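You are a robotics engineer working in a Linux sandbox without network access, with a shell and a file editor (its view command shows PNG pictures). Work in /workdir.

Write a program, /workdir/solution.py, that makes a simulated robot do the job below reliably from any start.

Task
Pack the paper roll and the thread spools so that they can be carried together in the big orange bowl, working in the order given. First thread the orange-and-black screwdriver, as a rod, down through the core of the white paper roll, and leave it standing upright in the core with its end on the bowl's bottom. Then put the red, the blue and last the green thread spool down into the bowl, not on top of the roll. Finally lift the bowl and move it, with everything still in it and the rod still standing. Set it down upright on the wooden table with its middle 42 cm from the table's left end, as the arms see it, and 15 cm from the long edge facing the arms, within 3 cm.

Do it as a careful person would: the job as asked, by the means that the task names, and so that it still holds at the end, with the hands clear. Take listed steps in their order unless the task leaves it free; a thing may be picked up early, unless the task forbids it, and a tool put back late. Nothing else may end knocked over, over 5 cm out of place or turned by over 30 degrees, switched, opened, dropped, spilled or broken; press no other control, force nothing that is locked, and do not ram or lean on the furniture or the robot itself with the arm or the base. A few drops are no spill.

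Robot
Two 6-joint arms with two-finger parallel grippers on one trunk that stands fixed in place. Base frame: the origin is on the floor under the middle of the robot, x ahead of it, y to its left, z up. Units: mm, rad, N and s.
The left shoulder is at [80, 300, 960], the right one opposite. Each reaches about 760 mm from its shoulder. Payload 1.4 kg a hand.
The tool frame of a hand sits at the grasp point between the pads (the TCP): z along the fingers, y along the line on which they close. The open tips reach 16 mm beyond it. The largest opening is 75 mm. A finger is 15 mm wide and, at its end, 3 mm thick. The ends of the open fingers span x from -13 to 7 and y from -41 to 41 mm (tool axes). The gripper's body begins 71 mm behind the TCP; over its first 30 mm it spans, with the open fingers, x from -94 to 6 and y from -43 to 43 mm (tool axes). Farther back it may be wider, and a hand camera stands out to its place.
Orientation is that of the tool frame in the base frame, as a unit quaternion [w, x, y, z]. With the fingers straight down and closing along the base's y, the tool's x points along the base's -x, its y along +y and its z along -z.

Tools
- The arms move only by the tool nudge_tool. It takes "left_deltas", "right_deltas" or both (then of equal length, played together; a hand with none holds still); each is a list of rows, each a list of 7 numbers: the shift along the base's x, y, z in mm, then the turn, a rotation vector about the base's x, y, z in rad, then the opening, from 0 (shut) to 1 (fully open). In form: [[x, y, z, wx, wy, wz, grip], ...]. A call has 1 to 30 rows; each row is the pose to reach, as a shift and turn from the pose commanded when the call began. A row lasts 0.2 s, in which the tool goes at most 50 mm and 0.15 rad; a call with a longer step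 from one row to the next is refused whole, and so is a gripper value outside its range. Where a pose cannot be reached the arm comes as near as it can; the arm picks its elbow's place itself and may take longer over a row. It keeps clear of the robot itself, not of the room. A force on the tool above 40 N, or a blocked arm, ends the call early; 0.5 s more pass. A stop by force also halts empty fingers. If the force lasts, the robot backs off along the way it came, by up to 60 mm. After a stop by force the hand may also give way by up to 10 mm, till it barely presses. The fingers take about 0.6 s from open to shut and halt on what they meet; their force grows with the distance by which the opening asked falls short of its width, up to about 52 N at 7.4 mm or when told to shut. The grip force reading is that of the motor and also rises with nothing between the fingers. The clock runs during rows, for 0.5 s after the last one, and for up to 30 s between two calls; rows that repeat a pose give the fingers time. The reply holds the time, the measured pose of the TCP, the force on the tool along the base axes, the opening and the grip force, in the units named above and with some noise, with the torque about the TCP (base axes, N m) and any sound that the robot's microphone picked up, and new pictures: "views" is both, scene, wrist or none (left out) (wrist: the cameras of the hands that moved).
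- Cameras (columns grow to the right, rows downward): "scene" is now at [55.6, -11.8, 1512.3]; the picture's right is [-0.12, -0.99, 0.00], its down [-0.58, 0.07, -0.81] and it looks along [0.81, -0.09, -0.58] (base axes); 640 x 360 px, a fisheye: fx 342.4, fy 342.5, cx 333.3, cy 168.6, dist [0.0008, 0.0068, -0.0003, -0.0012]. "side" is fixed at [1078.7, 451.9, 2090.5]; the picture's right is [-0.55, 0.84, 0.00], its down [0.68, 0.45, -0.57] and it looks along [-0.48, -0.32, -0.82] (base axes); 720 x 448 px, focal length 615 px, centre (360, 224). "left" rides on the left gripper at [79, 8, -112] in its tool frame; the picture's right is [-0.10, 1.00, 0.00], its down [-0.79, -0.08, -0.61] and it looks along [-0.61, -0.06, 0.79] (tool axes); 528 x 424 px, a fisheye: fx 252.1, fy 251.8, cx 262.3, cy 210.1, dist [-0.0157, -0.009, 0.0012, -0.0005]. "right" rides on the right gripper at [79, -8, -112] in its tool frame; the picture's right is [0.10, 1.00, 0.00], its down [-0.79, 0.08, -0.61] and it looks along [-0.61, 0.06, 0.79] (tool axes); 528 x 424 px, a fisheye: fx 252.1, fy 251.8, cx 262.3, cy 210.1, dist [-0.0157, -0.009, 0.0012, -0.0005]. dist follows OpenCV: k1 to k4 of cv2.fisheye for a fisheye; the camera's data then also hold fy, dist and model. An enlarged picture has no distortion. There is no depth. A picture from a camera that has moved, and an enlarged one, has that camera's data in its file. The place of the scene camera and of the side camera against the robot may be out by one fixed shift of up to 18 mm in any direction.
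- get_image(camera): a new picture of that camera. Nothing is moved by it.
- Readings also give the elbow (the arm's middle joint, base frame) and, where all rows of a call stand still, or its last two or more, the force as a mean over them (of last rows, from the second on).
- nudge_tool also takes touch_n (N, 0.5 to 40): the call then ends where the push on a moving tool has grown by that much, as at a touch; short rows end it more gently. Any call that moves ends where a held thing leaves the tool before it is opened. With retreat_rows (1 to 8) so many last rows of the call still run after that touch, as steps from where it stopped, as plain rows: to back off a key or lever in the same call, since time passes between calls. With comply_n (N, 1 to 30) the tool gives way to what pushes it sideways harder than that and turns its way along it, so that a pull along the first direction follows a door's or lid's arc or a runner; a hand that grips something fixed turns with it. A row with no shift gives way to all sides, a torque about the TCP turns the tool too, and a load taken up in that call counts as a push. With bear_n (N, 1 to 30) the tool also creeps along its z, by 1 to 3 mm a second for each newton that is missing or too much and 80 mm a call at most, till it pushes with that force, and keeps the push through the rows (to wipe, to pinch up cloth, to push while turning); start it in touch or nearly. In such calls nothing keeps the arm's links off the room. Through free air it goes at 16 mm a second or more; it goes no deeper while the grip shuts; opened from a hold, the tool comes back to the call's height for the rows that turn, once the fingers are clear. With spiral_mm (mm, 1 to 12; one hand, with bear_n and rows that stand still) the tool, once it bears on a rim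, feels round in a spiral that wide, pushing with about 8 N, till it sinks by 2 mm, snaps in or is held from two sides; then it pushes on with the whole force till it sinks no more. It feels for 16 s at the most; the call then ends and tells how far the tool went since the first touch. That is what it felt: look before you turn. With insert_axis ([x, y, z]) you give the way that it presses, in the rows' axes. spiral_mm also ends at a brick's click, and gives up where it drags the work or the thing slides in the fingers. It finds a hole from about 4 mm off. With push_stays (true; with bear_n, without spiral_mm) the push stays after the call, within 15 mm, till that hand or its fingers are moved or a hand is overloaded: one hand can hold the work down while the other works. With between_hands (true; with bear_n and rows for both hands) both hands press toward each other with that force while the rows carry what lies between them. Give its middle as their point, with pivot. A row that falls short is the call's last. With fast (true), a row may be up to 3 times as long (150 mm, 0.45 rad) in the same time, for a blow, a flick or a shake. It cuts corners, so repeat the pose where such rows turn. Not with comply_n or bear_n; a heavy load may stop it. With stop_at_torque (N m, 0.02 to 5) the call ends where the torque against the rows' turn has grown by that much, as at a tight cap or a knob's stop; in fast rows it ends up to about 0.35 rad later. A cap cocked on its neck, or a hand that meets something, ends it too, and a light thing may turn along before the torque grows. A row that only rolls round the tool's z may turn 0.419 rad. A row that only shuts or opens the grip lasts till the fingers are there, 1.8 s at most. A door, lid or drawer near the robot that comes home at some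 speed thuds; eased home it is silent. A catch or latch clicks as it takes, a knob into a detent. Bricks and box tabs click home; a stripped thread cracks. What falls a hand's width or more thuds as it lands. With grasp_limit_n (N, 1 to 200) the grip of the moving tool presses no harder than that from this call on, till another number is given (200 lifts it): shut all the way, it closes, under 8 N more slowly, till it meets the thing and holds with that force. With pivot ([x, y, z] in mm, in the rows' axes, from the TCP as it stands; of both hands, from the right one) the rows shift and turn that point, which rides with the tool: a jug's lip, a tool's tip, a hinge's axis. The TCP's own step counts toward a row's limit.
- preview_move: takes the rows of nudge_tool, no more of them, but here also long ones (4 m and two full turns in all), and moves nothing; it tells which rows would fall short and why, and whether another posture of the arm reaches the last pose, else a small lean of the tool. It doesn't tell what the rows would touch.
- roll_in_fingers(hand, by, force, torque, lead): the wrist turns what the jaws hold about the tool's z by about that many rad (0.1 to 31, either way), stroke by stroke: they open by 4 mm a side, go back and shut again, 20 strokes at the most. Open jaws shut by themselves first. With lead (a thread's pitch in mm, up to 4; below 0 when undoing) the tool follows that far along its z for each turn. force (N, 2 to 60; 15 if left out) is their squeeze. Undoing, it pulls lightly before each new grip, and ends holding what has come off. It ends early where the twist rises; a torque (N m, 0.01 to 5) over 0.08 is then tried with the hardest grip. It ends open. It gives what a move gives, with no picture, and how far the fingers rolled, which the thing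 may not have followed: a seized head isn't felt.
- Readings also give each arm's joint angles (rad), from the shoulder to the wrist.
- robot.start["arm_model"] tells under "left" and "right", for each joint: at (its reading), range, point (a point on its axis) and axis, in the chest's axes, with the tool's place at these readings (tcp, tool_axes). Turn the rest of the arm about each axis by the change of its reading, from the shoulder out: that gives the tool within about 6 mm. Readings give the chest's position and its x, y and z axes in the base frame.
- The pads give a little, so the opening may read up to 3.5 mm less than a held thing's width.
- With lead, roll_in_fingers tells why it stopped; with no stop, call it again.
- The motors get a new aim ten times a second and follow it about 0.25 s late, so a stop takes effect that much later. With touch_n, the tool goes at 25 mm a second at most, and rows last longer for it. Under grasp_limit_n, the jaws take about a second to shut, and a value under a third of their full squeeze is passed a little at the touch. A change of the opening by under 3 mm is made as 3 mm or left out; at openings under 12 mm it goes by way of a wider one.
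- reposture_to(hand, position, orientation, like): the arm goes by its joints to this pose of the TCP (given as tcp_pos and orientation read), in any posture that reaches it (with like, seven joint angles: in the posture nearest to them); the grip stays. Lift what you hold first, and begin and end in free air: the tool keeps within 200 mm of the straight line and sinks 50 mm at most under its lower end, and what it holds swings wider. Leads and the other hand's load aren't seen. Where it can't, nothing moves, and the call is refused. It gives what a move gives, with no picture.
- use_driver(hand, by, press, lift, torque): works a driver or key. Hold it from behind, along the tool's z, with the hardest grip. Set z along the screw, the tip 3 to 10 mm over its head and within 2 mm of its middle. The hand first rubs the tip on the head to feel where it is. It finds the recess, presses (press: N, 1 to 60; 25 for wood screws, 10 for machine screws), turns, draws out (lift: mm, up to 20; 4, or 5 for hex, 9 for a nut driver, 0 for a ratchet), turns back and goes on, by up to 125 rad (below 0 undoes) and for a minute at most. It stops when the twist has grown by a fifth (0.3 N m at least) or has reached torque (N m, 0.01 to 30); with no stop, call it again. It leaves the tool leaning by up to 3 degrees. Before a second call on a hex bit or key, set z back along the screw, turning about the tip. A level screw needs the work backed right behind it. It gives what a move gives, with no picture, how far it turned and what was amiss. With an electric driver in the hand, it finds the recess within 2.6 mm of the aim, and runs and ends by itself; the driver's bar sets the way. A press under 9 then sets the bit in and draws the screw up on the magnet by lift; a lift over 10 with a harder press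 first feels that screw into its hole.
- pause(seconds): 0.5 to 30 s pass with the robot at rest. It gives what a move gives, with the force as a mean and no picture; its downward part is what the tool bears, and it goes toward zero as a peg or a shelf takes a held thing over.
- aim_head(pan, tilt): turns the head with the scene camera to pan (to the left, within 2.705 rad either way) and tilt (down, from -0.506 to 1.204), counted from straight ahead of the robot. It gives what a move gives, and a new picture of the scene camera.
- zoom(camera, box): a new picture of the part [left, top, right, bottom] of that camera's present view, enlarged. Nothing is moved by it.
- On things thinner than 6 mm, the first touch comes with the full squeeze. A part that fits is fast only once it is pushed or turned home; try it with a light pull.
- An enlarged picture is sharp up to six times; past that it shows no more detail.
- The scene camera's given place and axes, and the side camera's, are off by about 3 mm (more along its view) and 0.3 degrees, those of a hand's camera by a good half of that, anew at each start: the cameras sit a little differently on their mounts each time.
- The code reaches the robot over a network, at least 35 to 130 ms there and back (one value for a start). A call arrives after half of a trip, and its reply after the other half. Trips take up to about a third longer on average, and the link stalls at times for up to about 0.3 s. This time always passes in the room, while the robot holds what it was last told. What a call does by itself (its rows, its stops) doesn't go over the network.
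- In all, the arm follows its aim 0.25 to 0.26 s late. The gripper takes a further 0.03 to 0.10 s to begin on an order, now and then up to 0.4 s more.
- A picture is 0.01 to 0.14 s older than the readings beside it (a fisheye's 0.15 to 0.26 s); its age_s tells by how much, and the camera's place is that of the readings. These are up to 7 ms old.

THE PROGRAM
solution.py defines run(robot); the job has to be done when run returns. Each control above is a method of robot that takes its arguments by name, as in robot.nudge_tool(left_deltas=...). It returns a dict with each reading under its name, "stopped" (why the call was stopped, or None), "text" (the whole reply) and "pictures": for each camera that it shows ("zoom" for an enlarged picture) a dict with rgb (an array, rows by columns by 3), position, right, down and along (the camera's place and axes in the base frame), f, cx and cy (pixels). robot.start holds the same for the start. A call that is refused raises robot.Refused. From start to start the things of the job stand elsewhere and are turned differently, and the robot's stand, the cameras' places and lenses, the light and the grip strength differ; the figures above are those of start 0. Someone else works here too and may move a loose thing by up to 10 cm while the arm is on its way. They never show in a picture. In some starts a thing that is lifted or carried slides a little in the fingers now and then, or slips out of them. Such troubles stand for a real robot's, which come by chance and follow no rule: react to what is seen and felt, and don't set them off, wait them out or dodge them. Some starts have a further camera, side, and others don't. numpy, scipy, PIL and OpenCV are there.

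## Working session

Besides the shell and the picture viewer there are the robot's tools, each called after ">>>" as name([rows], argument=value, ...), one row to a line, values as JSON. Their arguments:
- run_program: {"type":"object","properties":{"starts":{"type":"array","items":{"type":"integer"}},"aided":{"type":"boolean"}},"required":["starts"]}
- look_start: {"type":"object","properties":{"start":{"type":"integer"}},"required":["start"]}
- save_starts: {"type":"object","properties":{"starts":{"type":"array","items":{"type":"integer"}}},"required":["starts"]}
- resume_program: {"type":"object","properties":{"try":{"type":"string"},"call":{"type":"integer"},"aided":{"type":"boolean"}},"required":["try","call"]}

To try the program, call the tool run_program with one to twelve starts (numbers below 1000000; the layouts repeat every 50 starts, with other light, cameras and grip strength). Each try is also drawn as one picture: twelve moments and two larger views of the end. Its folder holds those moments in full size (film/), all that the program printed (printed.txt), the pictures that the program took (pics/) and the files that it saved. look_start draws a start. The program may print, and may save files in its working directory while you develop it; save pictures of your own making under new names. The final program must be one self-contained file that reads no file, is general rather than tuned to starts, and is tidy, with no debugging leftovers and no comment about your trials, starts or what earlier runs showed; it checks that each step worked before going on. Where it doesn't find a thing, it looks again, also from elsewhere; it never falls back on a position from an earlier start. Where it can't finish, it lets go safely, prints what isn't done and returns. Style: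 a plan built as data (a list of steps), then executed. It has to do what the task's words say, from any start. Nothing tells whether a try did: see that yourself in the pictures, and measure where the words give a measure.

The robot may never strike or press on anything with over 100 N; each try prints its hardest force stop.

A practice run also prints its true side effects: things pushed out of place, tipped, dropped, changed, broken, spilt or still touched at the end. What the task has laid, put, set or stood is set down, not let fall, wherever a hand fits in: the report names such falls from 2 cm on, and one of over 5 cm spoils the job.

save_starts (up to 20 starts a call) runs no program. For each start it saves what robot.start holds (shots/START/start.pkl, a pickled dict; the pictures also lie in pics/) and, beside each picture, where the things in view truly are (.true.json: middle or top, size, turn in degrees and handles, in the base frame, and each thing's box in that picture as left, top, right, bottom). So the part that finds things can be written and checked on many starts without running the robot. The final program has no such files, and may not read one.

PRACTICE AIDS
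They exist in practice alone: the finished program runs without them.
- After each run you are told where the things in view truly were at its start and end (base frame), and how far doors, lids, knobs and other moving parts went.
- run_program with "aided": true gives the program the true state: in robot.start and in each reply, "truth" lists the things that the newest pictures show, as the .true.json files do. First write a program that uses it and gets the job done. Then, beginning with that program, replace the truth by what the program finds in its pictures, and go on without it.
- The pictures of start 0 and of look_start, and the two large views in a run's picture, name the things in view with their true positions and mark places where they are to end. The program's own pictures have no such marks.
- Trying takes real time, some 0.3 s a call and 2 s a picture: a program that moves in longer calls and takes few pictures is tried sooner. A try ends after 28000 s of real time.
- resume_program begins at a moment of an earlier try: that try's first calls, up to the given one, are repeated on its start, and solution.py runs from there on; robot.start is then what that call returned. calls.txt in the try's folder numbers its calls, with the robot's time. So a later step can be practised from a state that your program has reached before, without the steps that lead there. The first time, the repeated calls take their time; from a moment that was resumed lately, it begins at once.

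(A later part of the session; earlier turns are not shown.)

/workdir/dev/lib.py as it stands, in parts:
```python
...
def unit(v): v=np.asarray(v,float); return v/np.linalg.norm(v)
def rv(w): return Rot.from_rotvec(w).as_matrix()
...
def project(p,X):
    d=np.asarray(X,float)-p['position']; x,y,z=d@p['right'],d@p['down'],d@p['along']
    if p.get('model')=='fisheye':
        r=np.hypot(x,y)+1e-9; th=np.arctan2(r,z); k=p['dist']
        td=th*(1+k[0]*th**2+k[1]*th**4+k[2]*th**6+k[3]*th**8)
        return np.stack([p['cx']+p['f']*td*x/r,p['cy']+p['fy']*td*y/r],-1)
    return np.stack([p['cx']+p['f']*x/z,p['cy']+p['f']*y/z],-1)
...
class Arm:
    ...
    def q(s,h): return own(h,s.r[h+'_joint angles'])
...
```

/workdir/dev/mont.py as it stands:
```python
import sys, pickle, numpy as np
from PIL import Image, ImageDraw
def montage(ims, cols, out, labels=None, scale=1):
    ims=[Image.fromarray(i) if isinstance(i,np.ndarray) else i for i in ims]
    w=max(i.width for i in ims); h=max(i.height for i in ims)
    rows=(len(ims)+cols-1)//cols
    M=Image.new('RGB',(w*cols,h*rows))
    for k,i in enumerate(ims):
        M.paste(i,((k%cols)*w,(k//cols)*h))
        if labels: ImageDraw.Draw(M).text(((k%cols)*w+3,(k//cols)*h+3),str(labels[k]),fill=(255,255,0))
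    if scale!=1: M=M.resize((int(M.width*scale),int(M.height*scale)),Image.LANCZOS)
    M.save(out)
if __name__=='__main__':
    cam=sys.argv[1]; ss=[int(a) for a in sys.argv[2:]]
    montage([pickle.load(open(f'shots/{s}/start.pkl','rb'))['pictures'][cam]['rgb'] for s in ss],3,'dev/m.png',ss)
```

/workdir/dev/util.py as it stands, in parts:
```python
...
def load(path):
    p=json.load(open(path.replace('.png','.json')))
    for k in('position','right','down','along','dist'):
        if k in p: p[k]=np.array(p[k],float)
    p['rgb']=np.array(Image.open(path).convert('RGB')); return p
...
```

>>> run_program(starts=[0,2,3,5,8,14,16,20,24,27,31,33], aided=true)

```text
start 0: the program ran to its end; ended at 112 s after 85 calls; force stops 0; side effects: none; picture: runs/005_start0/film.png
truly, at the start (base frame, mm): cross screwdriver middle [519.0, -206.0, 915.0], turned 174.0 degrees; red thread spool middle [586.0, 424.0, 922.0], turned -138.0 degrees; plastic bowl middle [500.0, 4.0, 951.0], turned 90.0 degrees; blue thread spool middle [592.0, 203.0, 922.0], turned 5.0 degrees; green thread spool middle [386.0, 189.0, 922.0], turned 126.0 degrees; table edge top [485.0, -450.0, 900.0], turned 90.0 degrees; toilet roll middle [500.0, 4.0, 956.0], turned 90.0 degrees; lettuce leaf middle [700.0, 244.0, 915.0], turned 94.0 degrees; green mug middle [704.0, -294.0, 945.0], turned -110.0 degrees; whole milk bottle middle [690.0, -426.0, 994.0], turned -90.0 degrees; salad dish middle [700.0, 154.0, 912.0], turned 90.0 degrees; lettuce leaf middle [700.0, 154.0, 915.0], turned 90.0 degrees; water jug middle [718.0, 415.0, 980.0], turned -95.0 degrees
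truly, at the end (base frame, mm): cross screwdriver middle [519.0, -206.0, 915.0], turned 174.0 degrees; red thread spool middle [586.0, 424.0, 922.0], turned -138.0 degrees; plastic bowl middle [500.0, 4.0, 951.0], turned 90.0 degrees; blue thread spool middle [592.0, 203.0, 922.0], turned 5.0 degrees; green thread spool middle [386.0, 189.0, 922.0], turned 126.0 degrees; table edge top [485.0, -450.0, 900.0], turned 90.0 degrees

start 2: the program ran to its end; ended at 113 s after 85 calls; force stops 0; side effects: none; picture: runs/005_start2/film.png
truly, at the start (base frame, mm): cross screwdriver middle [569.0, -317.0, 915.0], turned -83.0 degrees; mixbowl top [500.0, -66.0, 907.0], turned 90.0 degrees; red thread spool middle [456.0, 309.0, 922.0], turned 94.0 degrees; plastic bowl middle [500.0, -66.0, 951.0], turned 90.0 degrees; blue thread spool middle [556.0, 269.0, 922.0], turned 178.0 degrees; green thread spool middle [474.0, 162.0, 922.0], turned 31.0 degrees; table edge top [485.0, -400.0, 900.0], turned 90.0 degrees; toilet roll middle [500.0, -66.0, 956.0], turned 90.0 degrees; green mug middle [704.0, -364.0, 945.0], turned -110.0 degrees; lettuce leaf middle [700.0, 174.0, 915.0], turned 94.0 degrees; water jug middle [718.0, 345.0, 980.0], turned -95.0 degrees; whole milk bottle middle [690.0, -496.0, 994.0], turned -90.0 degrees; salad dish middle [700.0, 84.0, 912.0], turned 90.0 degrees; lettuce leaf middle [700.0, 84.0, 915.0], turned 90.0 degrees
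truly, at the end (base frame, mm): cross screwdriver middle [569.0, -317.0, 915.0], turned -83.0 degrees; red thread spool middle [456.0, 309.0, 922.0], turned 94.0 degrees; plastic bowl middle [499.0, -69.0, 951.0], turned 97.0 degrees; blue thread spool middle [556.0, 269.0, 922.0], turned 178.0 degrees; green thread spool middle [474.0, 162.0, 922.0], turned 31.0 degrees; table edge top [485.0, -400.0, 900.0], turned 90.0 degrees; lid middle [690.0, -496.0, 1083.0], turned -90.0 degrees

start 3: the program ran to its end; ended at 113 s after 85 calls; force stops 0; side effects: none; picture: runs/005_start3/film.png
truly, at the start (base frame, mm): cross screwdriver middle [482.0, -379.0, 915.0], turned 151.0 degrees; mixbowl top [500.0, -80.0, 907.0], turned 90.0 degrees; red thread spool middle [454.0, 163.0, 922.0], turned 53.0 degrees; plastic bowl middle [500.0, -80.0, 951.0], turned 90.0 degrees; blue thread spool middle [546.0, 186.0, 922.0], turned -2.0 degrees; green thread spool middle [400.0, 345.0, 922.0], turned 176.0 degrees; table edge top [485.0, -450.0, 900.0], turned 90.0 degrees; toilet roll middle [500.0, -80.0, 956.0], turned 90.0 degrees; lettuce leaf middle [700.0, 160.0, 915.0], turned 94.0 degrees; whole milk bottle middle [690.0, -510.0, 994.0], turned -90.0 degrees; salad dish middle [700.0, 70.0, 912.0], turned 90.0 degrees; lettuce leaf middle [700.0, 70.0, 915.0], turned 90.0 degrees; water jug middle [718.0, 331.0, 980.0], turned -95.0 degrees; green mug middle [704.0, -378.0, 945.0], turned -110.0 degrees
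truly, at the end (base frame, mm): cross screwdriver middle [482.0, -379.0, 915.0], turned 151.0 degrees; mixbowl top [500.0, -80.0, 907.0], turned 90.0 degrees; red thread spool middle [454.0, 163.0, 922.0], turned 53.0 degrees; plastic bowl middle [500.0, -80.0, 951.0], turned 90.0 degrees; blue thread spool middle [546.0, 186.0, 922.0], turned -2.0 degrees; green thread spool middle [400.0, 345.0, 922.0], turned 176.0 degrees; table edge top [485.0, -450.0, 900.0], turned 90.0 degrees; lid middle [690.0, -510.0, 1083.0], turned -90.0 degrees; whole milk bottle middle [690.0, -510.0, 994.0], turned -90.0 degrees

start 5: the program ran to its end; ended at 113 s after 85 calls; force stops 0; side effects: none; picture: runs/005_start5/film.png
truly, at the start (base frame, mm): cross screwdriver middle [452.0, -315.0, 915.0], turned -62.0 degrees; mixbowl top [500.0, -61.0, 907.0], turned 90.0 degrees; red thread spool middle [488.0, 122.0, 922.0], turned 69.0 degrees; plastic bowl middle [500.0, -61.0, 951.0], turned 90.0 degrees; blue thread spool middle [589.0, 125.0, 922.0], turned 155.0 degrees; green thread spool middle [401.0, 183.0, 922.0], turned -149.0 degrees; table edge top [485.0, -500.0, 900.0], turned 90.0 degrees; lettuce leaf middle [700.0, 179.0, 915.0], turned 94.0 degrees; toilet roll middle [500.0, -61.0, 956.0], turned 90.0 degrees; water jug middle [718.0, 350.0, 980.0], turned -95.0 degrees; whole milk bottle middle [690.0, -491.0, 994.0], turned -90.0 degrees; salad dish middle [700.0, 89.0, 912.0], turned 90.0 degrees; lettuce leaf middle [700.0, 89.0, 915.0], turned 90.0 degrees
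truly, at the end (base frame, mm): cross screwdriver middle [452.0, -315.0, 915.0], turned -62.0 degrees; red thread spool middle [488.0, 122.0, 922.0], turned 69.0 degrees; plastic bowl middle [500.0, -61.0, 951.0], turned 90.0 degrees; blue thread spool middle [589.0, 125.0, 922.0], turned 155.0 degrees; green thread spool middle [401.0, 183.0, 922.0], turned -149.0 degrees; table edge top [485.0, -500.0, 900.0], turned 90.0 degrees

start 8: the program ran to its end; ended at 107 s after 82 calls; force stops 0; side effects: none; picture: runs/005_start8/film.png
truly, at the start (base frame, mm): cross screwdriver middle [541.0, -318.0, 915.0], turned -149.0 degrees; red thread spool middle [648.0, 426.0, 922.0], turned 44.0 degrees; plastic bowl middle [550.0, 2.0, 951.0], turned 90.0 degrees; blue thread spool middle [552.0, 158.0, 922.0], turned 35.0 degrees; green thread spool middle [572.0, 402.0, 922.0], turned 80.0 degrees; table edge top [535.0, -450.0, 900.0], turned 90.0 degrees; toilet roll middle [550.0, 2.0, 956.0], turned 90.0 degrees
truly, at the end (base frame, mm): cross screwdriver middle [541.0, -318.0, 915.0], turned -149.0 degrees; red thread spool middle [648.0, 426.0, 922.0], turned 44.0 degrees; plastic bowl middle [550.0, 2.0, 951.0], turned 90.0 degrees; blue thread spool middle [552.0, 158.0, 922.0], turned 35.0 degrees; green thread spool middle [572.0, 402.0, 922.0], turned 80.0 degrees; table edge top [535.0, -450.0, 900.0], turned 90.0 degrees

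start 14: the program ran to its end; ended at 105 s after 85 calls; force stops 0; side effects: none; picture: runs/005_start14/film.png
truly, at the start (base frame, mm): cross screwdriver middle [473.0, -250.0, 915.0], turned 149.0 degrees; mixbowl top [500.0, -28.0, 907.0], turned 90.0 degrees; red thread spool middle [504.0, 300.0, 922.0], turned -79.0 degrees; plastic bowl middle [500.0, -28.0, 951.0], turned 90.0 degrees; blue thread spool middle [517.0, 221.0, 922.0], turned 165.0 degrees; green thread spool middle [375.0, 182.0, 922.0], turned -135.0 degrees; table edge top [485.0, -400.0, 900.0], turned 90.0 degrees; toilet roll middle [500.0, -28.0, 956.0], turned 90.0 degrees; lettuce leaf middle [700.0, 212.0, 915.0], turned 94.0 degrees; green mug middle [704.0, -326.0, 945.0], turned -110.0 degrees; whole milk bottle middle [690.0, -458.0, 994.0], turned -90.0 degrees; salad dish middle [700.0, 122.0, 912.0], turned 90.0 degrees; lettuce leaf middle [700.0, 122.0, 915.0], turned 90.0 degrees; water jug middle [718.0, 383.0, 980.0], turned -95.0 degrees
truly, at the end (base frame, mm): cross screwdriver middle [473.0, -250.0, 915.0], turned 149.0 degrees; red thread spool middle [504.0, 300.0, 922.0], turned -79.0 degrees; plastic bowl middle [500.0, -28.0, 951.0], turned 90.0 degrees; blue thread spool middle [517.0, 221.0, 922.0], turned 165.0 degrees; green thread spool middle [375.0, 182.0, 922.0], turned -135.0 degrees; table edge top [485.0, -400.0, 900.0], turned 90.0 degrees; lid middle [690.0, -458.0, 1083.0], turned -90.0 degrees

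start 16: the program ran to its end; ended at 103 s after 82 calls; force stops 0; side effects: none; picture: runs/005_start16/film.png
truly, at the start (base frame, mm): cross screwdriver middle [487.0, -293.0, 915.0], turned 85.0 degrees; red thread spool middle [619.0, 307.0, 922.0], turned 122.0 degrees; plastic bowl middle [600.0, -12.0, 951.0], turned 90.0 degrees; blue thread spool middle [564.0, 146.0, 922.0], turned -88.0 degrees; green thread spool middle [491.0, 233.0, 922.0], turned -9.0 degrees; table edge top [585.0, -350.0, 900.0], turned 90.0 degrees; toilet roll middle [600.0, -12.0, 956.0], turned 90.0 degrees
truly, at the end (base frame, mm): cross screwdriver middle [487.0, -293.0, 915.0], turned 85.0 degrees; red thread spool middle [619.0, 307.0, 922.0], turned 122.0 degrees; plastic bowl middle [600.0, -12.0, 951.0], turned 90.0 degrees; blue thread spool middle [564.0, 146.0, 922.0], turned -88.0 degrees; green thread spool middle [491.0, 233.0, 922.0], turned -9.0 degrees; table edge top [585.0, -350.0, 900.0], turned 90.0 degrees

start 20: the program ran to its end; ended at 96 s after 85 calls; force stops 0; side effects: mixbowl was dragged, not carried; picture: runs/005_start20/film.png
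truly, at the start (base frame, mm): cross screwdriver middle [481.0, -344.0, 915.0], turned 88.0 degrees; mixbowl top [500.0, -114.0, 907.0], turned 90.0 degrees; red thread spool middle [478.0, 303.0, 922.0], turned 98.0 degrees; plastic bowl middle [500.0, -114.0, 951.0], turned 90.0 degrees; blue thread spool middle [564.0, 106.0, 922.0], turned 147.0 degrees; green thread spool middle [546.0, 213.0, 922.0], turned 166.0 degrees; table edge top [485.0, -550.0, 900.0], turned 90.0 degrees; water jug middle [718.0, 297.0, 980.0], turned -95.0 degrees; lettuce leaf middle [700.0, 126.0, 915.0], turned 94.0 degrees; toilet roll middle [500.0, -114.0, 956.0], turned 90.0 degrees; whole milk bottle middle [690.0, -544.0, 994.0], turned -90.0 degrees
truly, at the end (base frame, mm): cross screwdriver middle [481.0, -344.0, 915.0], turned 88.0 degrees; red thread spool middle [478.0, 303.0, 922.0], turned 98.0 degrees; plastic bowl middle [463.0, -90.0, 951.0], turned 121.0 degrees; blue thread spool middle [564.0, 106.0, 922.0], turned 147.0 degrees; green thread spool middle [546.0, 213.0, 922.0], turned 166.0 degrees; table edge top [485.0, -550.0, 900.0], turned 90.0 degrees

start 24: the program ran to its end; ended at 99 s after 78 calls; force stops 0; side effects: none; picture: runs/005_start24/film.png
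truly, at the start (base frame, mm): cross screwdriver middle [491.0, -366.0, 915.0], turned -164.0 degrees; mixbowl top [500.0, -183.0, 907.0], turned 90.0 degrees; red thread spool middle [597.0, 31.0, 922.0], turned -122.0 degrees; plastic bowl middle [500.0, -183.0, 951.0], turned 90.0 degrees; blue thread spool middle [511.0, 73.0, 922.0], turned 108.0 degrees; green thread spool middle [397.0, 253.0, 922.0], turned -6.0 degrees; table edge top [485.0, -550.0, 900.0], turned 90.0 degrees; whole milk bottle middle [690.0, -613.0, 994.0], turned -90.0 degrees; green mug middle [704.0, -481.0, 945.0], turned -110.0 degrees; water jug middle [718.0, 228.0, 980.0], turned -95.0 degrees; toilet roll middle [500.0, -183.0, 956.0], turned 90.0 degrees; lettuce leaf middle [700.0, 57.0, 915.0], turned 94.0 degrees; lid middle [690.0, -613.0, 1083.0], turned -90.0 degrees
truly, at the end (base frame, mm): cross screwdriver middle [491.0, -366.0, 915.0], turned -164.0 degrees; red thread spool middle [597.0, 31.0, 922.0], turned -122.0 degrees; plastic bowl middle [500.0, -183.0, 951.0], turned 90.0 degrees; blue thread spool middle [511.0, 73.0, 922.0], turned 108.0 degrees; green thread spool middle [397.0, 253.0, 922.0], turned -6.0 degrees; table edge top [485.0, -550.0, 900.0], turned 90.0 degrees; toilet roll middle [500.0, -183.0, 956.0], turned 90.0 degrees; lid middle [690.0, -613.0, 1083.0], turned -90.0 degrees
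right to [ 294.1 -566.9 1020. ] err [-0.6  1.3 -8.4] [-0.2 -0.2 -0.1] None [-4.3, 4.3, -3.0] 5.6 ['right hand out of reach, approached as far as the arm can: row 5 (row 5: joint 4 at its end (1 is at the shoulder); short by 9.0 mm and 0.0 rad)']

start 27: the program ran to its end; ended at 107 s after 84 calls; force stops 0; side effects: none; picture: runs/005_start27/film.png
truly, at the start (base frame, mm): cross screwdriver middle [474.0, -329.0, 915.0], turned -108.0 degrees; mixbowl top [566.0, -50.0, 907.0], turned 90.0 degrees; red thread spool middle [555.0, 194.0, 922.0], turned -23.0 degrees; plastic bowl middle [566.0, -50.0, 951.0], turned 90.0 degrees; blue thread spool middle [671.0, 179.0, 922.0], turned 0.0 degrees; green thread spool middle [434.0, 148.0, 922.0], turned -126.0 degrees; table edge top [485.0, -450.0, 900.0], turned 90.0 degrees; toilet roll middle [566.0, -50.0, 956.0], turned 90.0 degrees
truly, at the end (base frame, mm): cross screwdriver middle [474.0, -329.0, 915.0], turned -108.0 degrees; red thread spool middle [555.0, 194.0, 922.0], turned -23.0 degrees; plastic bowl middle [547.0, -43.0, 951.0], turned 107.0 degrees; blue thread spool middle [671.0, 179.0, 922.0], turned 0.0 degrees; green thread spool middle [434.0, 148.0, 922.0], turned -126.0 degrees; table edge top [485.0, -450.0, 900.0], turned 90.0 degrees
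truly, parts that move: spinner basket turns from 0 (shut) to 360 (open) degrees: 0 at the start, 0 to 0 on the way, 0 at the end; spinner lid turns from 0 (shut) to 100 (open) degrees: -0 at the start, -0 to -0 on the way, -0 at the end; spinner crank turns from 0 (shut) to 360 (open) degrees: -0 at the start, -0 to -0 on the way, -0 at the end
left to [ 604.   186.4 1060.3] err [ -0.1   3.8 -10.4] [ 0.2  0.7 -0.1] None [-5.4, 1.5, -3.5] 53.8 ["left hand out of reach, approached as far as the arm can: row 3 (row 3: the arm can't take that pose from this posture; short by 9.0 mm and 0.0 rad)"]

start 31: the program ran to its end; ended at 93 s after 78 calls; force stops 0; side effects: none; picture: runs/005_start31/film.png
truly, at the start (base frame, mm): cross screwdriver middle [587.0, -358.0, 915.0], turned 163.0 degrees; mixbowl top [581.0, -100.0, 907.0], turned 90.0 degrees; red thread spool middle [611.0, 161.0, 922.0], turned -80.0 degrees; plastic bowl middle [581.0, -100.0, 951.0], turned 90.0 degrees; blue thread spool middle [677.0, 82.0, 922.0], turned 125.0 degrees; green thread spool middle [504.0, 308.0, 922.0], turned 34.0 degrees; table edge top [535.0, -500.0, 900.0], turned 90.0 degrees; toilet roll middle [581.0, -100.0, 956.0], turned 90.0 degrees
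truly, at the end (base frame, mm): cross screwdriver middle [587.0, -358.0, 915.0], turned 163.0 degrees; red thread spool middle [611.0, 161.0, 922.0], turned -80.0 degrees; plastic bowl middle [581.0, -100.0, 951.0], turned 90.0 degrees; blue thread spool middle [677.0, 82.0, 922.0], turned 125.0 degrees; green thread spool middle [504.0, 308.0, 922.0], turned 34.0 degrees; table edge top [535.0, -500.0, 900.0], turned 90.0 degrees
truly, parts that move: frother button slides from 0 (shut) to 3 (open) mm: -0 at the start, -0 to -0 on the way, -0 at the end

start 33: the program ran to its end; ended at 101 s after 85 calls; force stops 0; side effects: none; picture: runs/005_start33/film.png
truly, at the start (base frame, mm): cross screwdriver middle [494.0, -391.0, 915.0], turned -82.0 degrees; mixbowl top [500.0, -91.0, 907.0], turned 90.0 degrees; red thread spool middle [569.0, 287.0, 922.0], turned -54.0 degrees; plastic bowl middle [500.0, -91.0, 951.0], turned 90.0 degrees; blue thread spool middle [423.0, 160.0, 922.0], turned -147.0 degrees; green thread spool middle [418.0, 85.0, 922.0], turned 175.0 degrees; table edge top [485.0, -450.0, 900.0], turned 90.0 degrees; water jug middle [718.0, 320.0, 980.0], turned -95.0 degrees; lettuce leaf middle [700.0, 149.0, 915.0], turned 94.0 degrees; toilet roll middle [500.0, -91.0, 956.0], turned 90.0 degrees; whole milk bottle middle [690.0, -521.0, 994.0], turned -90.0 degrees
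truly, at the end (base frame, mm): cross screwdriver middle [494.0, -391.0, 915.0], turned -82.0 degrees; red thread spool middle [569.0, 287.0, 922.0], turned -54.0 degrees; plastic bowl middle [500.0, -91.0, 951.0], turned 90.0 degrees; blue thread spool middle [423.0, 160.0, 922.0], turned -147.0 degrees; green thread spool middle [418.0, 85.0, 922.0], turned 175.0 degrees; table edge top [485.0, -450.0, 900.0], turned 90.0 degrees
```

```bash
cd /workdir; cat > dev/t.py <<'E'
from util import *
ims=[];lab=[]
for s in (5,14,3):
    T,log=pickle.load(open(f'runs/005_start{s}/log.pkl','rb'))
    cal=[r for t,_,r in log if t=='cal']
    for r in (cal[0],cal[4],cal[11]):
        p=list(r['pictures'].values())[0]; im=p['rgb'].copy()
        b=T['plastic bowl']['centre']; a=np.linspace(0,6.28,60)
        for rr,z in((110,1001),(54,1005)):
            for u in project(p,np.c_[b[0]+rr*np.cos(a),b[1]+rr*np.sin(a),z+0*a]): cv2.circle(im,tuple(u.astype(int).tolist()),1,(0,255,0),-1)
        ims.append(im); lab.append(s)
    hv=[r for t,_,r in log if t.startswith('hover ')]
    for r in (hv[1],hv[-2]): ims.append(list(r['pictures'].values())[0]['rgb']); lab.append(s)
montage(ims,5,'dev/m.png',lab,scale=0.7)
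E
python3 dev/t.py
```

```text
(no output)
```

View /workdir/dev/m.png

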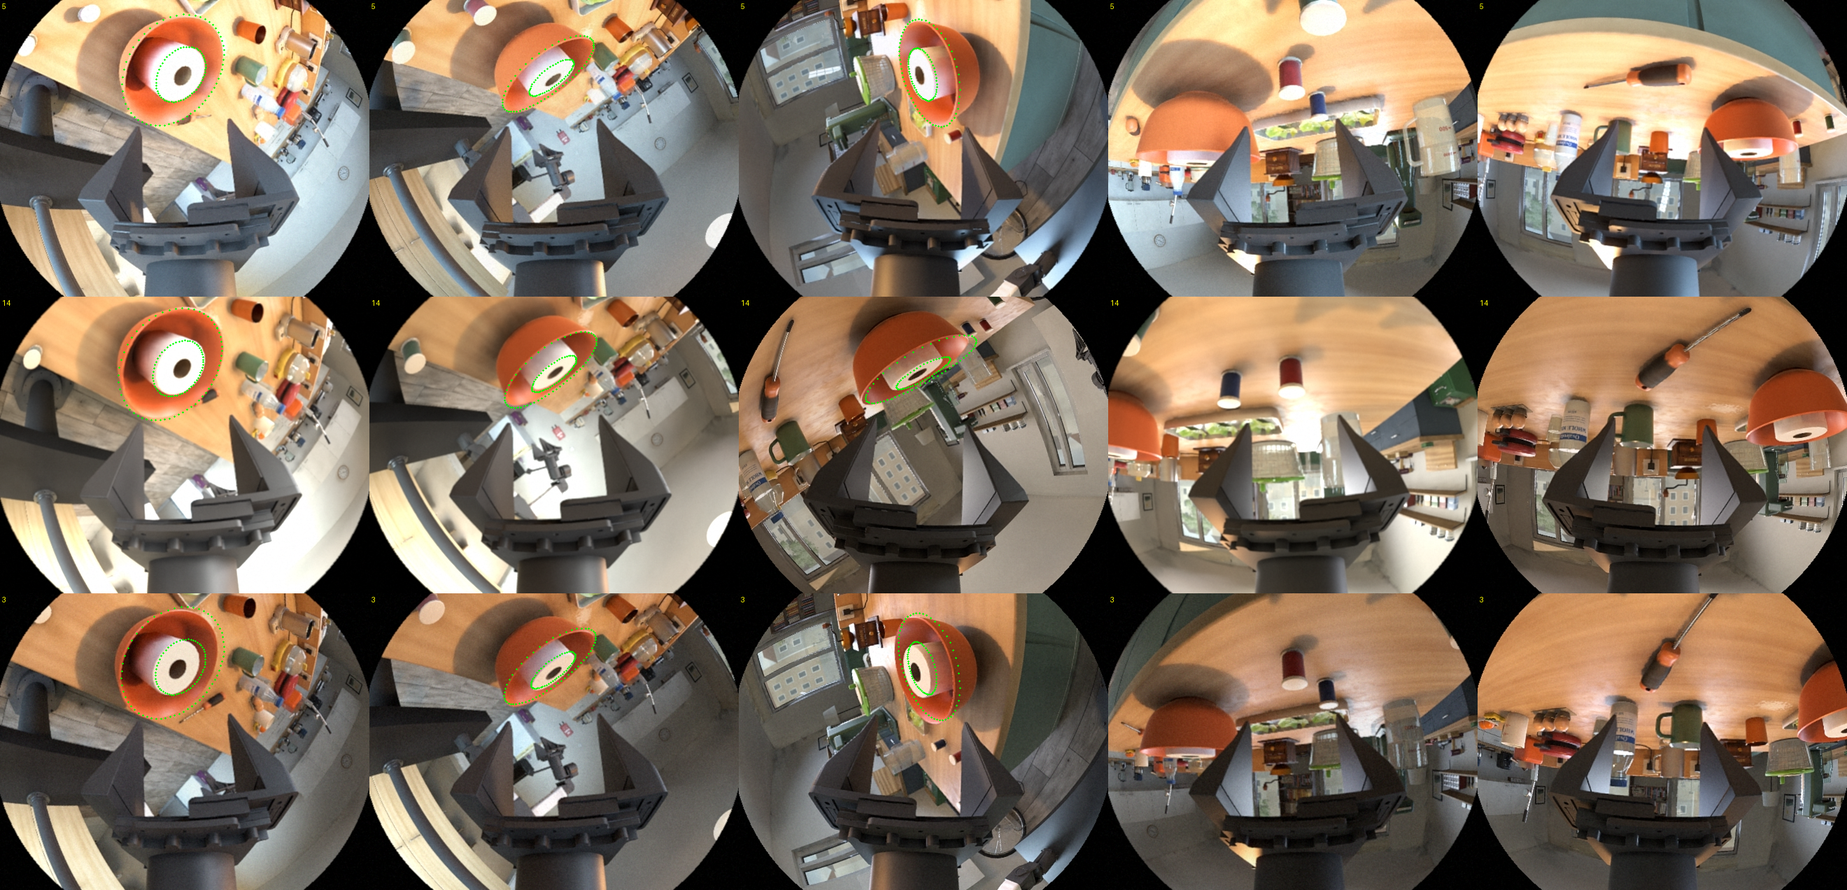

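```bash
cd /workdir; cat > dev/fit0.py <<'E'
from util import *
from scipy.optimize import least_squares
from scipy import ndimage as ndi
def feats(p):
    if 'feat' not in p:
        im=cv2.GaussianBlur(p['rgb'].astype(np.float32),(0,0),0.8)
        R,G,B=[im[...,i] for i in range(3)]
        p['feat']={'orange':np.log((R+12)/(G+12)),'white':0.5*np.log((B+40)*(G+40)),'dark':-0.5*np.log((B+40)*(G+40))}
    return p['feat']
def sample(img,uv):
    uv=(uv-0.5).astype(np.float32)
    return cv2.remap(img,uv[...,0],uv[...,1],cv2.INTER_LINEAR,borderMode=cv2.BORDER_REPLICATE)
def snap(img,uv,n,reach,sig=1.0):
    t=np.arange(-reach-3*sig,reach+3*sig+.01,0.5)
    prof=sample(img,uv[:,None]+t[None,:,None]*n[:,None])
    g=-ndi.gaussian_filter1d(prof,sig*2,axis=1,order=1)*2
    w=np.where(abs(t)<=reach,np.exp(-0.5*(t/reach)**2),0)
    k=np.clip((g*w).argmax(1),1,len(t)-2); i=np.arange(len(uv))
    a,b,c=g[i,k-1],g[i,k],g[i,k+1]
    off=t[k]+0.5*np.clip(0.5*(a-c)/np.minimum(a-2*b+c,-1e-9),-1,1)
    return off,b
ANG=np.linspace(0,2*np.pi,90,endpoint=False); RAD=np.c_[np.cos(ANG),np.sin(ANG),0*ANG]
def circle(c,r): return np.asarray(c)+r*RAD
def moved(p,w,t,about):
    Q=rv(w); q=dict(p)
    q['position']=about+Q@(p['position']-about)+t
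    for k in('right','down','along'): q[k]=Q@p[k]
    return q
DIM=dict(rim=110.,rimz=1000.,roll=53.5,core=20.,top=1005.)
def bowl_pts(c,eye,D=DIM):
    out=[]
    P=circle([c[0],c[1],D['rimz']],D['rim']); v=eye-P; v/=np.linalg.norm(v,axis=1)[:,None]
    nrm=RAD*np.cos(0.25)+[0,0,-np.sin(0.25)]
    out.append(('orange',P,RAD,(v*nrm).sum(1)<0,'rim'))
    P=circle([c[0],c[1],D['top']],D['roll']); out.append(('white',P,RAD,np.ones(len(P),bool),'roll'))
    P=circle([c[0],c[1],D['top']],D['core']); out.append(('dark',P,RAD,np.arange(len(P))%2==0,'core'))
    return out
def match(p,c,reach,D=DIM):
    F=feats(p); M=[]
    for f,P,N,ok,name in bowl_pts(c,p['position'],D):
        uv=project(p,P); tg=project(p,P+0.5*np.cross([0,0,1],N))-uv; n=np.c_[tg[:,1],-tg[:,0]]; n/=np.linalg.norm(n,axis=1)[:,None]
        n*=np.sign(((project(p,P+0.5*N)-uv)*n).sum(1))[:,None]
        off,st=snap(F[f],uv,n,reach)
        H,W=p['rgb'].shape[:2]
        ok=ok&(st>0.03)&(uv[:,0]>4)&(uv[:,0]<W-4)&(uv[:,1]>4)&(uv[:,1]<H-4)
        M.append((ok,uv+off[:,None]*n,n))
    return M
def resid(p,c,M,D=DIM):
    return np.concatenate([((project(p,P[ok])-q[ok])*n[ok]).sum(1) for (f,P,N,_,name),(ok,q,n) in zip(bowl_pts(c,p['position'],D),M)])
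def fit_cam(p,c,rot=0.1,reaches=(20,14,8,4,2.5),D=DIM):
    x=np.zeros(6); about=p['position']; feats(p)
    for reach in reaches:
        M=match(moved(p,x[:3],x[3:],about),c,reach,D)
        s=least_squares(lambda x:np.r_[resid(moved(p,x[:3],x[3:],about),c,M,D),x[:3]/rot*.5,x[3:]/15*.5],x,loss='cauchy',f_scale=max(reach/4,0.6),x_scale=[.01]*3+[3]*3)
        x=s.x
    r=resid(moved(p,x[:3],x[3:],about),c,M,D)
    return x,M,r
if __name__=='__main__':
    H=[];W=[]
    for s in (0,2,3,5,8,14,16,20,24,27,31,33):
        T,log=pickle.load(open(f'runs/005_start{s}/log.pkl','rb'))
        c=T['plastic bowl']['centre']
        p=[r for t,_,r in log if t=='plastic bowl'][0]['pictures']['zoom']
        x,M,r=fit_cam(p,c,rot=0.0005,reaches=(50,30,15,8,4,2.5))
        k=np.cumsum([0]+[m[0].sum() for m in M])
        print(s,x[3:],np.degrees(x[:3]),len(r),np.median(abs(r)).round(2),[np.median(r[a:b]).round(2) for a,b in zip(k,k[1:])])
        H.append((p,c,x,M))
        for t,rd,r in log:
            if t=='cal':
                h,p=list(r['pictures'].items())[0]
                x,M,r=fit_cam(p,c); W.append((s,h,rd,p,c,x,M,r))
        print('    ',np.array([np.median(abs(w[-1])) for w in W if w[0]==s]))
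    pickle.dump((H,W),open('dev/fit0.pkl','wb'))
E
cd dev; ln -sfn ../runs runs; ln -sfn ../shots shots; ln -sfn . dev; cd ..; time python3 dev/fit0.py
```

```text
0 [ -5.62  -7.93 -12.14] [ 0.31 -0.77 -0.  ] 192 0.99 [np.float64(-0.24), np.float64(1.77), np.float64(0.96)]
     [0.6  0.53 0.49 0.46 0.55 0.36 0.53 0.45 0.31 0.81 0.44 0.26 0.35 0.22 0.26 0.42 0.32 0.28]
2 [-13.01  -0.46   0.66] [ 0.25  0.01 -0.  ] 172 0.92 [np.float64(-0.16), np.float64(1.5), np.float64(0.94)]
     [0.52 0.49 0.97 0.44 0.41 0.3  0.36 0.69 0.4  0.43 2.29 0.24 0.2  0.35 0.42 0.39 0.27 1.02]
3 [-13.03   2.1  -12.59] [-0.   -0.92  0.  ] 195 1.02 [np.float64(-0.28), np.float64(1.99), np.float64(0.85)]
     [0.51 0.32 0.36 0.29 0.39 0.53 1.41 0.44 0.31 0.45 0.23 0.24 0.29 0.37 0.42 0.42 0.36 0.28]
5 [  0.8  -10.62  -1.36] [ 0.16 -0.01 -0.  ] 173 0.76 [np.float64(-0.12), np.float64(1.6), np.float64(0.8)]
     [0.44 0.31 1.18 0.4  0.42 0.27 1.03 0.35 0.46 0.53 0.26 0.31 0.39 0.41 0.44 0.44 0.34 0.57]
8 [ -8.34  -6.36 -11.18] [ 0.01 -0.56 -0.  ] 193 1.02 [np.float64(-0.3), np.float64(1.79), np.float64(0.83)]
     [0.38 0.29 1.09 0.78 0.22 0.29 0.25 0.23 0.35 0.29 0.47 0.39 0.3  0.22 0.32 0.35 0.39 0.3 ]
14 [-14.18   2.32  -7.71] [-0.24 -0.56  0.  ] 194 1.02 [np.float64(-0.3), np.float64(2.11), np.float64(0.77)]
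     [0.47 0.36 0.44 0.33 0.32 0.33 0.32 0.28 0.5  0.21 0.53 0.26 0.33 0.16 0.21 0.42 0.46 0.38]
16 [-3.38 -9.75 -5.42] [ 0.76 -0.36 -0.  ] 174 1.04 [np.float64(-0.25), np.float64(1.62), np.float64(0.94)]
     [0.32 0.37 0.3  0.31 0.35 0.39 0.34 0.33 0.37 0.26 0.29 0.31 0.25 0.44 0.45 0.31 0.35 0.32]
20 [-11.05  -2.68 -10.96] [ 0.02 -0.81 -0.  ] 179 0.89 [np.float64(-0.22), np.float64(1.97), np.float64(0.81)]
     [1.15 0.4  1.16 0.29 0.31 0.92 0.24 0.29 0.36 1.44 1.05 1.29 0.26 1.58 1.48 1.1  1.   0.94]
24 [ 6.19 -6.33 -3.85] [ 0.7   0.01 -0.  ] 167 1.04 [np.float64(-0.31), np.float64(1.29), np.float64(1.13)]
     [1.09 0.25 0.35 0.38 0.28 0.84 0.28 0.31 0.36 0.29 1.13 0.41 0.47 0.52 0.45 0.3  0.34 0.37]
27 [ -5.35   9.19 -26.33] [-0.01 -1.85  0.  ] 187 0.69 [np.float64(-1.51), np.float64(0.78), np.float64(0.2)]
     [0.53 0.26 0.47 0.29 0.26 0.38 0.32 0.31 0.37 1.32 1.32 1.5  1.24 0.85 1.13 0.99 1.45 0.99]
31 [ -7.87   3.18 -15.95] [ 0.   -1.25  0.  ] 189 0.78 [np.float64(-1.35), np.float64(0.58), np.float64(0.52)]
     [0.91 1.6  1.77 0.88 0.38 0.56 0.53 1.9  0.88 1.72 0.45 0.37 0.41 0.5  0.45 0.74 0.47 0.54]
33 [  0.9   -1.19 -10.65] [ 0.01 -0.66 -0.  ] 193 1.06 [np.float64(-0.37), np.float64(1.94), np.float64(0.73)]
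     [0.38 0.32 1.24 1.51 0.44 0.34 2.06 0.53 0.41 0.42 0.3  0.25 0.31 0.31 0.46 0.41 0.24 0.2 ]
real	0m26.255s
user	0m23.161s
sys	0m2.241s
```

```bash
cd /workdir; cat > dev/t.py <<'E'
from fit0 import *
H,W=pickle.load(open('dev/fit0.pkl','rb'))
good=[w for w in W if np.median(abs(w[-1]))<0.5][::3]
def gn(f,x,prior,scale,it=6):
    for _ in range(it):
        r=f(x); J=np.stack([(f(x+e)-r)/1e-4 for e in np.eye(len(x))*1e-4],1); w=1/(1+(r/scale)**2)
        x=x-np.linalg.solve(J.T@(J*w[:,None])+np.diag(prior),J.T@(w*r)+prior*x)
    return x,r,J,w
# schur estimate of the dims
D=dict(DIM); keys=['rim','rimz','roll','core']
views=[(p,c,x,M,np.r_[[1/.003**2]*3,[0]*3]) for p,c,x,M in H]+[(p,c,x,M,np.r_[[1/.1**2]*3,[1/30**2]*3]) for s,h,rd,p,c,x,M,r in good]
for name,vs in (('head',views[:12]),('wrist',views[12:]),('all',views)):
  D=dict(DIM)
  for it in range(3):
    A=np.zeros((4,4)); b=np.zeros(4); med=[]
    for p,c,x,M,pr in vs:
        f=lambda y:resid(moved(p,y[:3],y[3:6],p['position']),c,M,{**D,**{k:D[k]+d for k,d in zip(keys,y[6:])}})
        y,r,J,w=gn(f,np.r_[x,0,0,0,0],np.r_[pr,[1e9]*4],1.0,4)
        N=J.T@(J*w[:,None])+np.diag(np.r_[pr,[0]*4]); g=J.T@(w*r)+np.r_[pr*y[:6],[0]*4]
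        K=N[6:,:6]@np.linalg.inv(N[:6,:6]); A+=N[6:,6:]-K@N[:6,6:]; b+=g[6:]-K@g[:6]; med.append(np.median(abs(r)))
    A+=np.diag([1e9,0,0,0]); d=-np.linalg.solve(A,b)
    for k,e in zip(keys,d): D[k]+=e
  print(name,D,np.mean(med))
ims=[]
for s,h,rd,p,c,x,M,r in [w for w in W if np.median(abs(w[-1]))>0.8 and w[0] not in (20,27)][::2][:8]:
    im=p['rgb'].copy()
    for (ok,q,n) in M:
        for u in q[ok]: cv2.circle(im,tuple(u.astype(int).tolist()),1,(0,255,0),-1)
    for f,P,N,ok,name in bowl_pts(c,p['position']):
        for u in project(p,P[ok]): cv2.circle(im,tuple(u.astype(int).tolist()),0,(0,0,255),-1)
    ims.append(im[:250,100:430])
montage(ims,4,'dev/m.png')
E
time python3 dev/t.py
```

```text
head {'rim': np.float64(110.0), 'rimz': np.float64(999.8351017829978), 'roll': np.float64(52.20344474318626), 'core': np.float64(19.495426791990468), 'top': 1005.0} 0.30015537656121133
wrist {'rim': np.float64(109.99999999849136), 'rimz': np.float64(1000.8785673245027), 'roll': np.float64(53.768748753335316), 'core': np.float64(18.604141951006774), 'top': 1005.0} 0.2708196418982622
all {'rim': np.float64(109.99999999951261), 'rimz': np.float64(1000.1460876204129), 'roll': np.float64(52.72139285936621), 'core': np.float64(19.219037021192037), 'top': 1005.0} 0.37264146556592054
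real	0m4.635s
user	0m3.567s
sys	0m0.460s
```

View /workdir/dev/m.png

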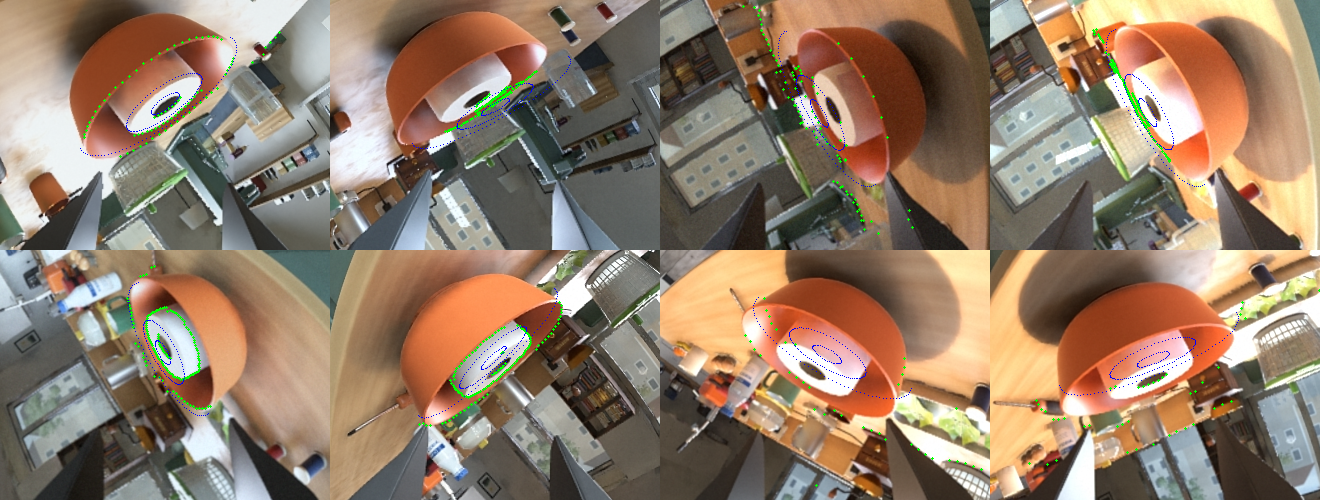

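```bash
cd /workdir; cat > dev/fit1.py <<'E'
from util import *
from scipy import ndimage as ndi
from scipy.interpolate import PchipInterpolator
from fit0 import sample,snap,moved
def feats(p):
    if 'feat' not in p:
        im=cv2.GaussianBlur(p['rgb'].astype(np.float32),(0,0),0.7)
        R,G,B=[im[...,i] for i in range(3)]
        w=(B+G)/2; w=w/np.percentile(w,90)
        p['feat']={'orange':np.log((R+12)/(G+12)),'white':w,'dark':-w}
    return p['feat']
def gn(f,x,prior,scale,it=4):
    for _ in range(it):
        r=f(x); J=np.stack([(f(x+e)-r)/1e-4 for e in np.eye(len(x))*1e-4],1); w=1/(1+(r/scale)**2)
        x=x-np.linalg.solve(J.T@(J*w[:,None])+np.diag(prior),J.T@(w*r)+prior*x)
    return x,r,J,w
ANG=np.linspace(0,2*np.pi,48,endpoint=False); RAD=np.c_[np.cos(ANG),np.sin(ANG),0*ANG]
def solid(prof): return np.concatenate([r*RAD+[0,0,z] for z,r in prof])
def outline(P,eye,n):
    v=unit(P.mean(0)-eye); a=unit(np.cross(v,[.3,.5,.8])); b=np.cross(v,a); d=P-eye
    g=np.c_[d@a,d@b]/(d@v)[:,None]
    k=cv2.convexHull(g.astype(np.float32),returnPoints=False)[:,0]; k=np.r_[k,k[0]]
    s=np.r_[0,np.cumsum(np.linalg.norm(np.diff(g[k],axis=0),axis=1))]
    t=(np.arange(n)+.5)*s[-1]/n; i=np.searchsorted(s,t)-1; u=((t-s[i])/(s[i+1]-s[i]))[:,None]
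    Q=P[k[i]]*(1-u)+P[k[i+1]]*u
    N=np.cross(P[k[i+1]]-P[k[i]],Q-eye); N/=np.linalg.norm(N,axis=1)[:,None]
    N*=np.sign(((Q-P.mean(0))*N).sum(1))[:,None]
    return Q,N
ZS=np.array([0,5,12,22,35,50,70,96.]); RS=np.array([50,58,68,81,93,100,104,108.5])
def model(c,eye,RS=RS,roll=53,core=19.5):
    c=np.array([c[0],c[1],900.]); zz=np.linspace(0,96,25)
    prof=list(zip(zz,PchipInterpolator(ZS,RS)(zz)))+[(98,110),(100,110),(101,109)]
    return [('orange',*outline(c+solid(prof),eye,120)),('white',*outline(c+solid([(105,roll)]),eye,60)),('dark',*outline(c+solid([(105,core)]),eye,30))]
def imnormal(p,Q,N):
    uv=project(p,Q); n=project(p,Q+0.3*N)-uv; return uv,n/np.linalg.norm(n,axis=1)[:,None]
def match(p,parts,reach):
    F=feats(p); M=[]
    for f,Q,N in parts:
        uv,n=imnormal(p,Q,N); off,st=snap(F[f],uv,n,reach); H,W=p['rgb'].shape[:2]
        ok=(st>0.025)&(uv[:,0]>4)&(uv[:,0]<W-4)&(uv[:,1]>4)&(uv[:,1]<H-4)
        M.append(np.c_[Q,uv+off[:,None]*n,n][ok])
    return np.concatenate(M)
def resid(p,M): return ((project(p,M[:,:3])-M[:,3:5])*M[:,5:]).sum(1)
def coarse(p,parts,reach):
    F=feats(p); g=np.arange(-reach,reach+1,reach/14); sh=np.stack(np.meshgrid(g,g),-1).reshape(-1,1,2); sc=0; d=reach/10
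    for f,Q,N in parts:
        uv,n=imnormal(p,Q,N)
        sc=sc+np.clip(sample(F[f],uv+sh-d*n)-sample(F[f],uv+sh+d*n),-.3,.3).sum(1)
    return sh[sc.argmax(),0]
def fit_cam(p,c,rot=0.08,pos=15,reach=35,**kw):
    x=np.zeros(6); about=p['position']; feats(p); pr=np.r_[[1/rot**2]*3,[1/pos**2]*3]
    parts=model(c,about,**kw); sh=coarse(p,parts,reach)
    Q=np.concatenate([q for _,q,_ in parts]); uv=project(p,Q)+sh
    x=gn(lambda x:(project(moved(p,x[:3],x[3:],about),Q)-uv).ravel()/30,x,pr,10)[0]
    for reach in (reach/3,reach/5,4,2.5):
        q=moved(p,x[:3],x[3:],about); M=match(q,model(c,q['position'],**kw),reach)
        x,r,J,w=gn(lambda x:resid(moved(p,x[:3],x[3:],about),M),x,pr,max(reach/4,.6))
    return x,M,r
if __name__=='__main__':
    H,W=pickle.load(open('dev/fit0.pkl','rb')); W2=[]
    for s,h,rd,p,c,*_ in W:
        p.pop('feat')
        if s==20 or (s==27 and h=='right'): continue
        x,M,r=fit_cam(p,c); W2.append((s,h,rd,p,c,x,M,r))
    print(np.array([np.median(abs(w[-1])) for w in W2]).round(1))
    # profile: signed silhouette residual in mm by height
    R=np.concatenate([np.c_[M[:,2]-900,np.hypot(*(M[:,:2]-c[:2]).T),r*np.linalg.norm(M[:,:3]-p['position'],axis=1)/252] for s,h,rd,p,c,x,M,r in W2 if np.median(abs(r))<.7])
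    for a,b in ((0,3),(3,8),(8,16),(16,28),(28,42),(42,60),(60,85),(85,97),(97,99.5),(99.5,102)):
        k=(R[:,0]>=a)&(R[:,0]<b); print(a,b,k.sum(),np.median(R[k,2]).round(2) if k.any() else None)
    k=R[:,0]>104; print('roll',np.median(R[k&(R[:,1]>40),2]),'core',np.median(R[k&(R[:,1]<40),2]))
    for w in W2: w[3].pop('feat')
    pickle.dump(W2,open('dev/fit1.pkl','wb'))
E
time python3 dev/fit1.py
```

```text
[0.4 0.4 0.4 0.3 0.4 0.4 0.3 0.4 0.4 0.2 0.5 0.2 0.3 0.2 0.3 0.4 0.2 0.3 0.5 0.3 0.3 0.4 0.3 0.4 0.4 0.3 0.5 0.3 0.2 0.2 0.3 0.2 0.2 0.3 0.2 0.2 0.3 0.3 0.3 0.2 0.3 0.3
 0.2 0.3 0.3 0.3 0.2 0.2 0.2 0.3 0.3 0.3 0.2 0.2 0.2 0.3 0.3 0.5 0.4 0.3 0.7 0.4 0.4 0.3 0.3 0.3 0.3 0.3 0.3 0.5 0.4 0.4 0.3 0.2 0.1 0.2 0.2 0.2 0.2 0.2 0.2 0.2 0.3 0.3
 0.2 0.1 0.2 0.3 0.3 0.3 0.4 0.3 0.4 0.3 0.3 0.3 0.2 0.4 0.3 0.2 0.3 0.2 0.2 0.1 0.2 0.3 0.3 0.2 0.3 0.4 0.3 0.4 0.3 0.4 0.3 0.4 0.4 0.2 0.3 0.2 0.3 0.3 0.3 0.2 0.3 0.3
 0.3 0.3 0.3 0.3 0.2 0.4 0.3 0.4 0.4 0.2 0.3 0.3 0.3 0.3 0.3 0.2 0.3 0.2 0.4 0.3 0.3 0.2 0.3 0.4 0.3 0.3 0.3 0.6 0.4 0.6 0.5 0.5 0.4 0.4 0.3 0.3 0.5 0.5 0.4 0.4 0.5 0.5
 0.5 0.5 0.6 0.5 0.2 0.3 0.3 0.3 0.3 0.3 0.3 0.3 0.3 0.2 0.2 0.4 0.3 0.3 0.3 0.2 0.2]
0 3 0 None
3 8 57 -3.71
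8 16 160 -3.4
16 28 1766 -1.06
28 42 3359 -0.36
42 60 2490 0.82
60 85 1612 0.88
85 97 806 0.06
97 99.5 832 -0.15
99.5 102 9907 -0.05
roll 0.017388621444509204 core 0.13008709195863197
real	0m7.143s
user	0m5.427s
sys	0m0.764s
```

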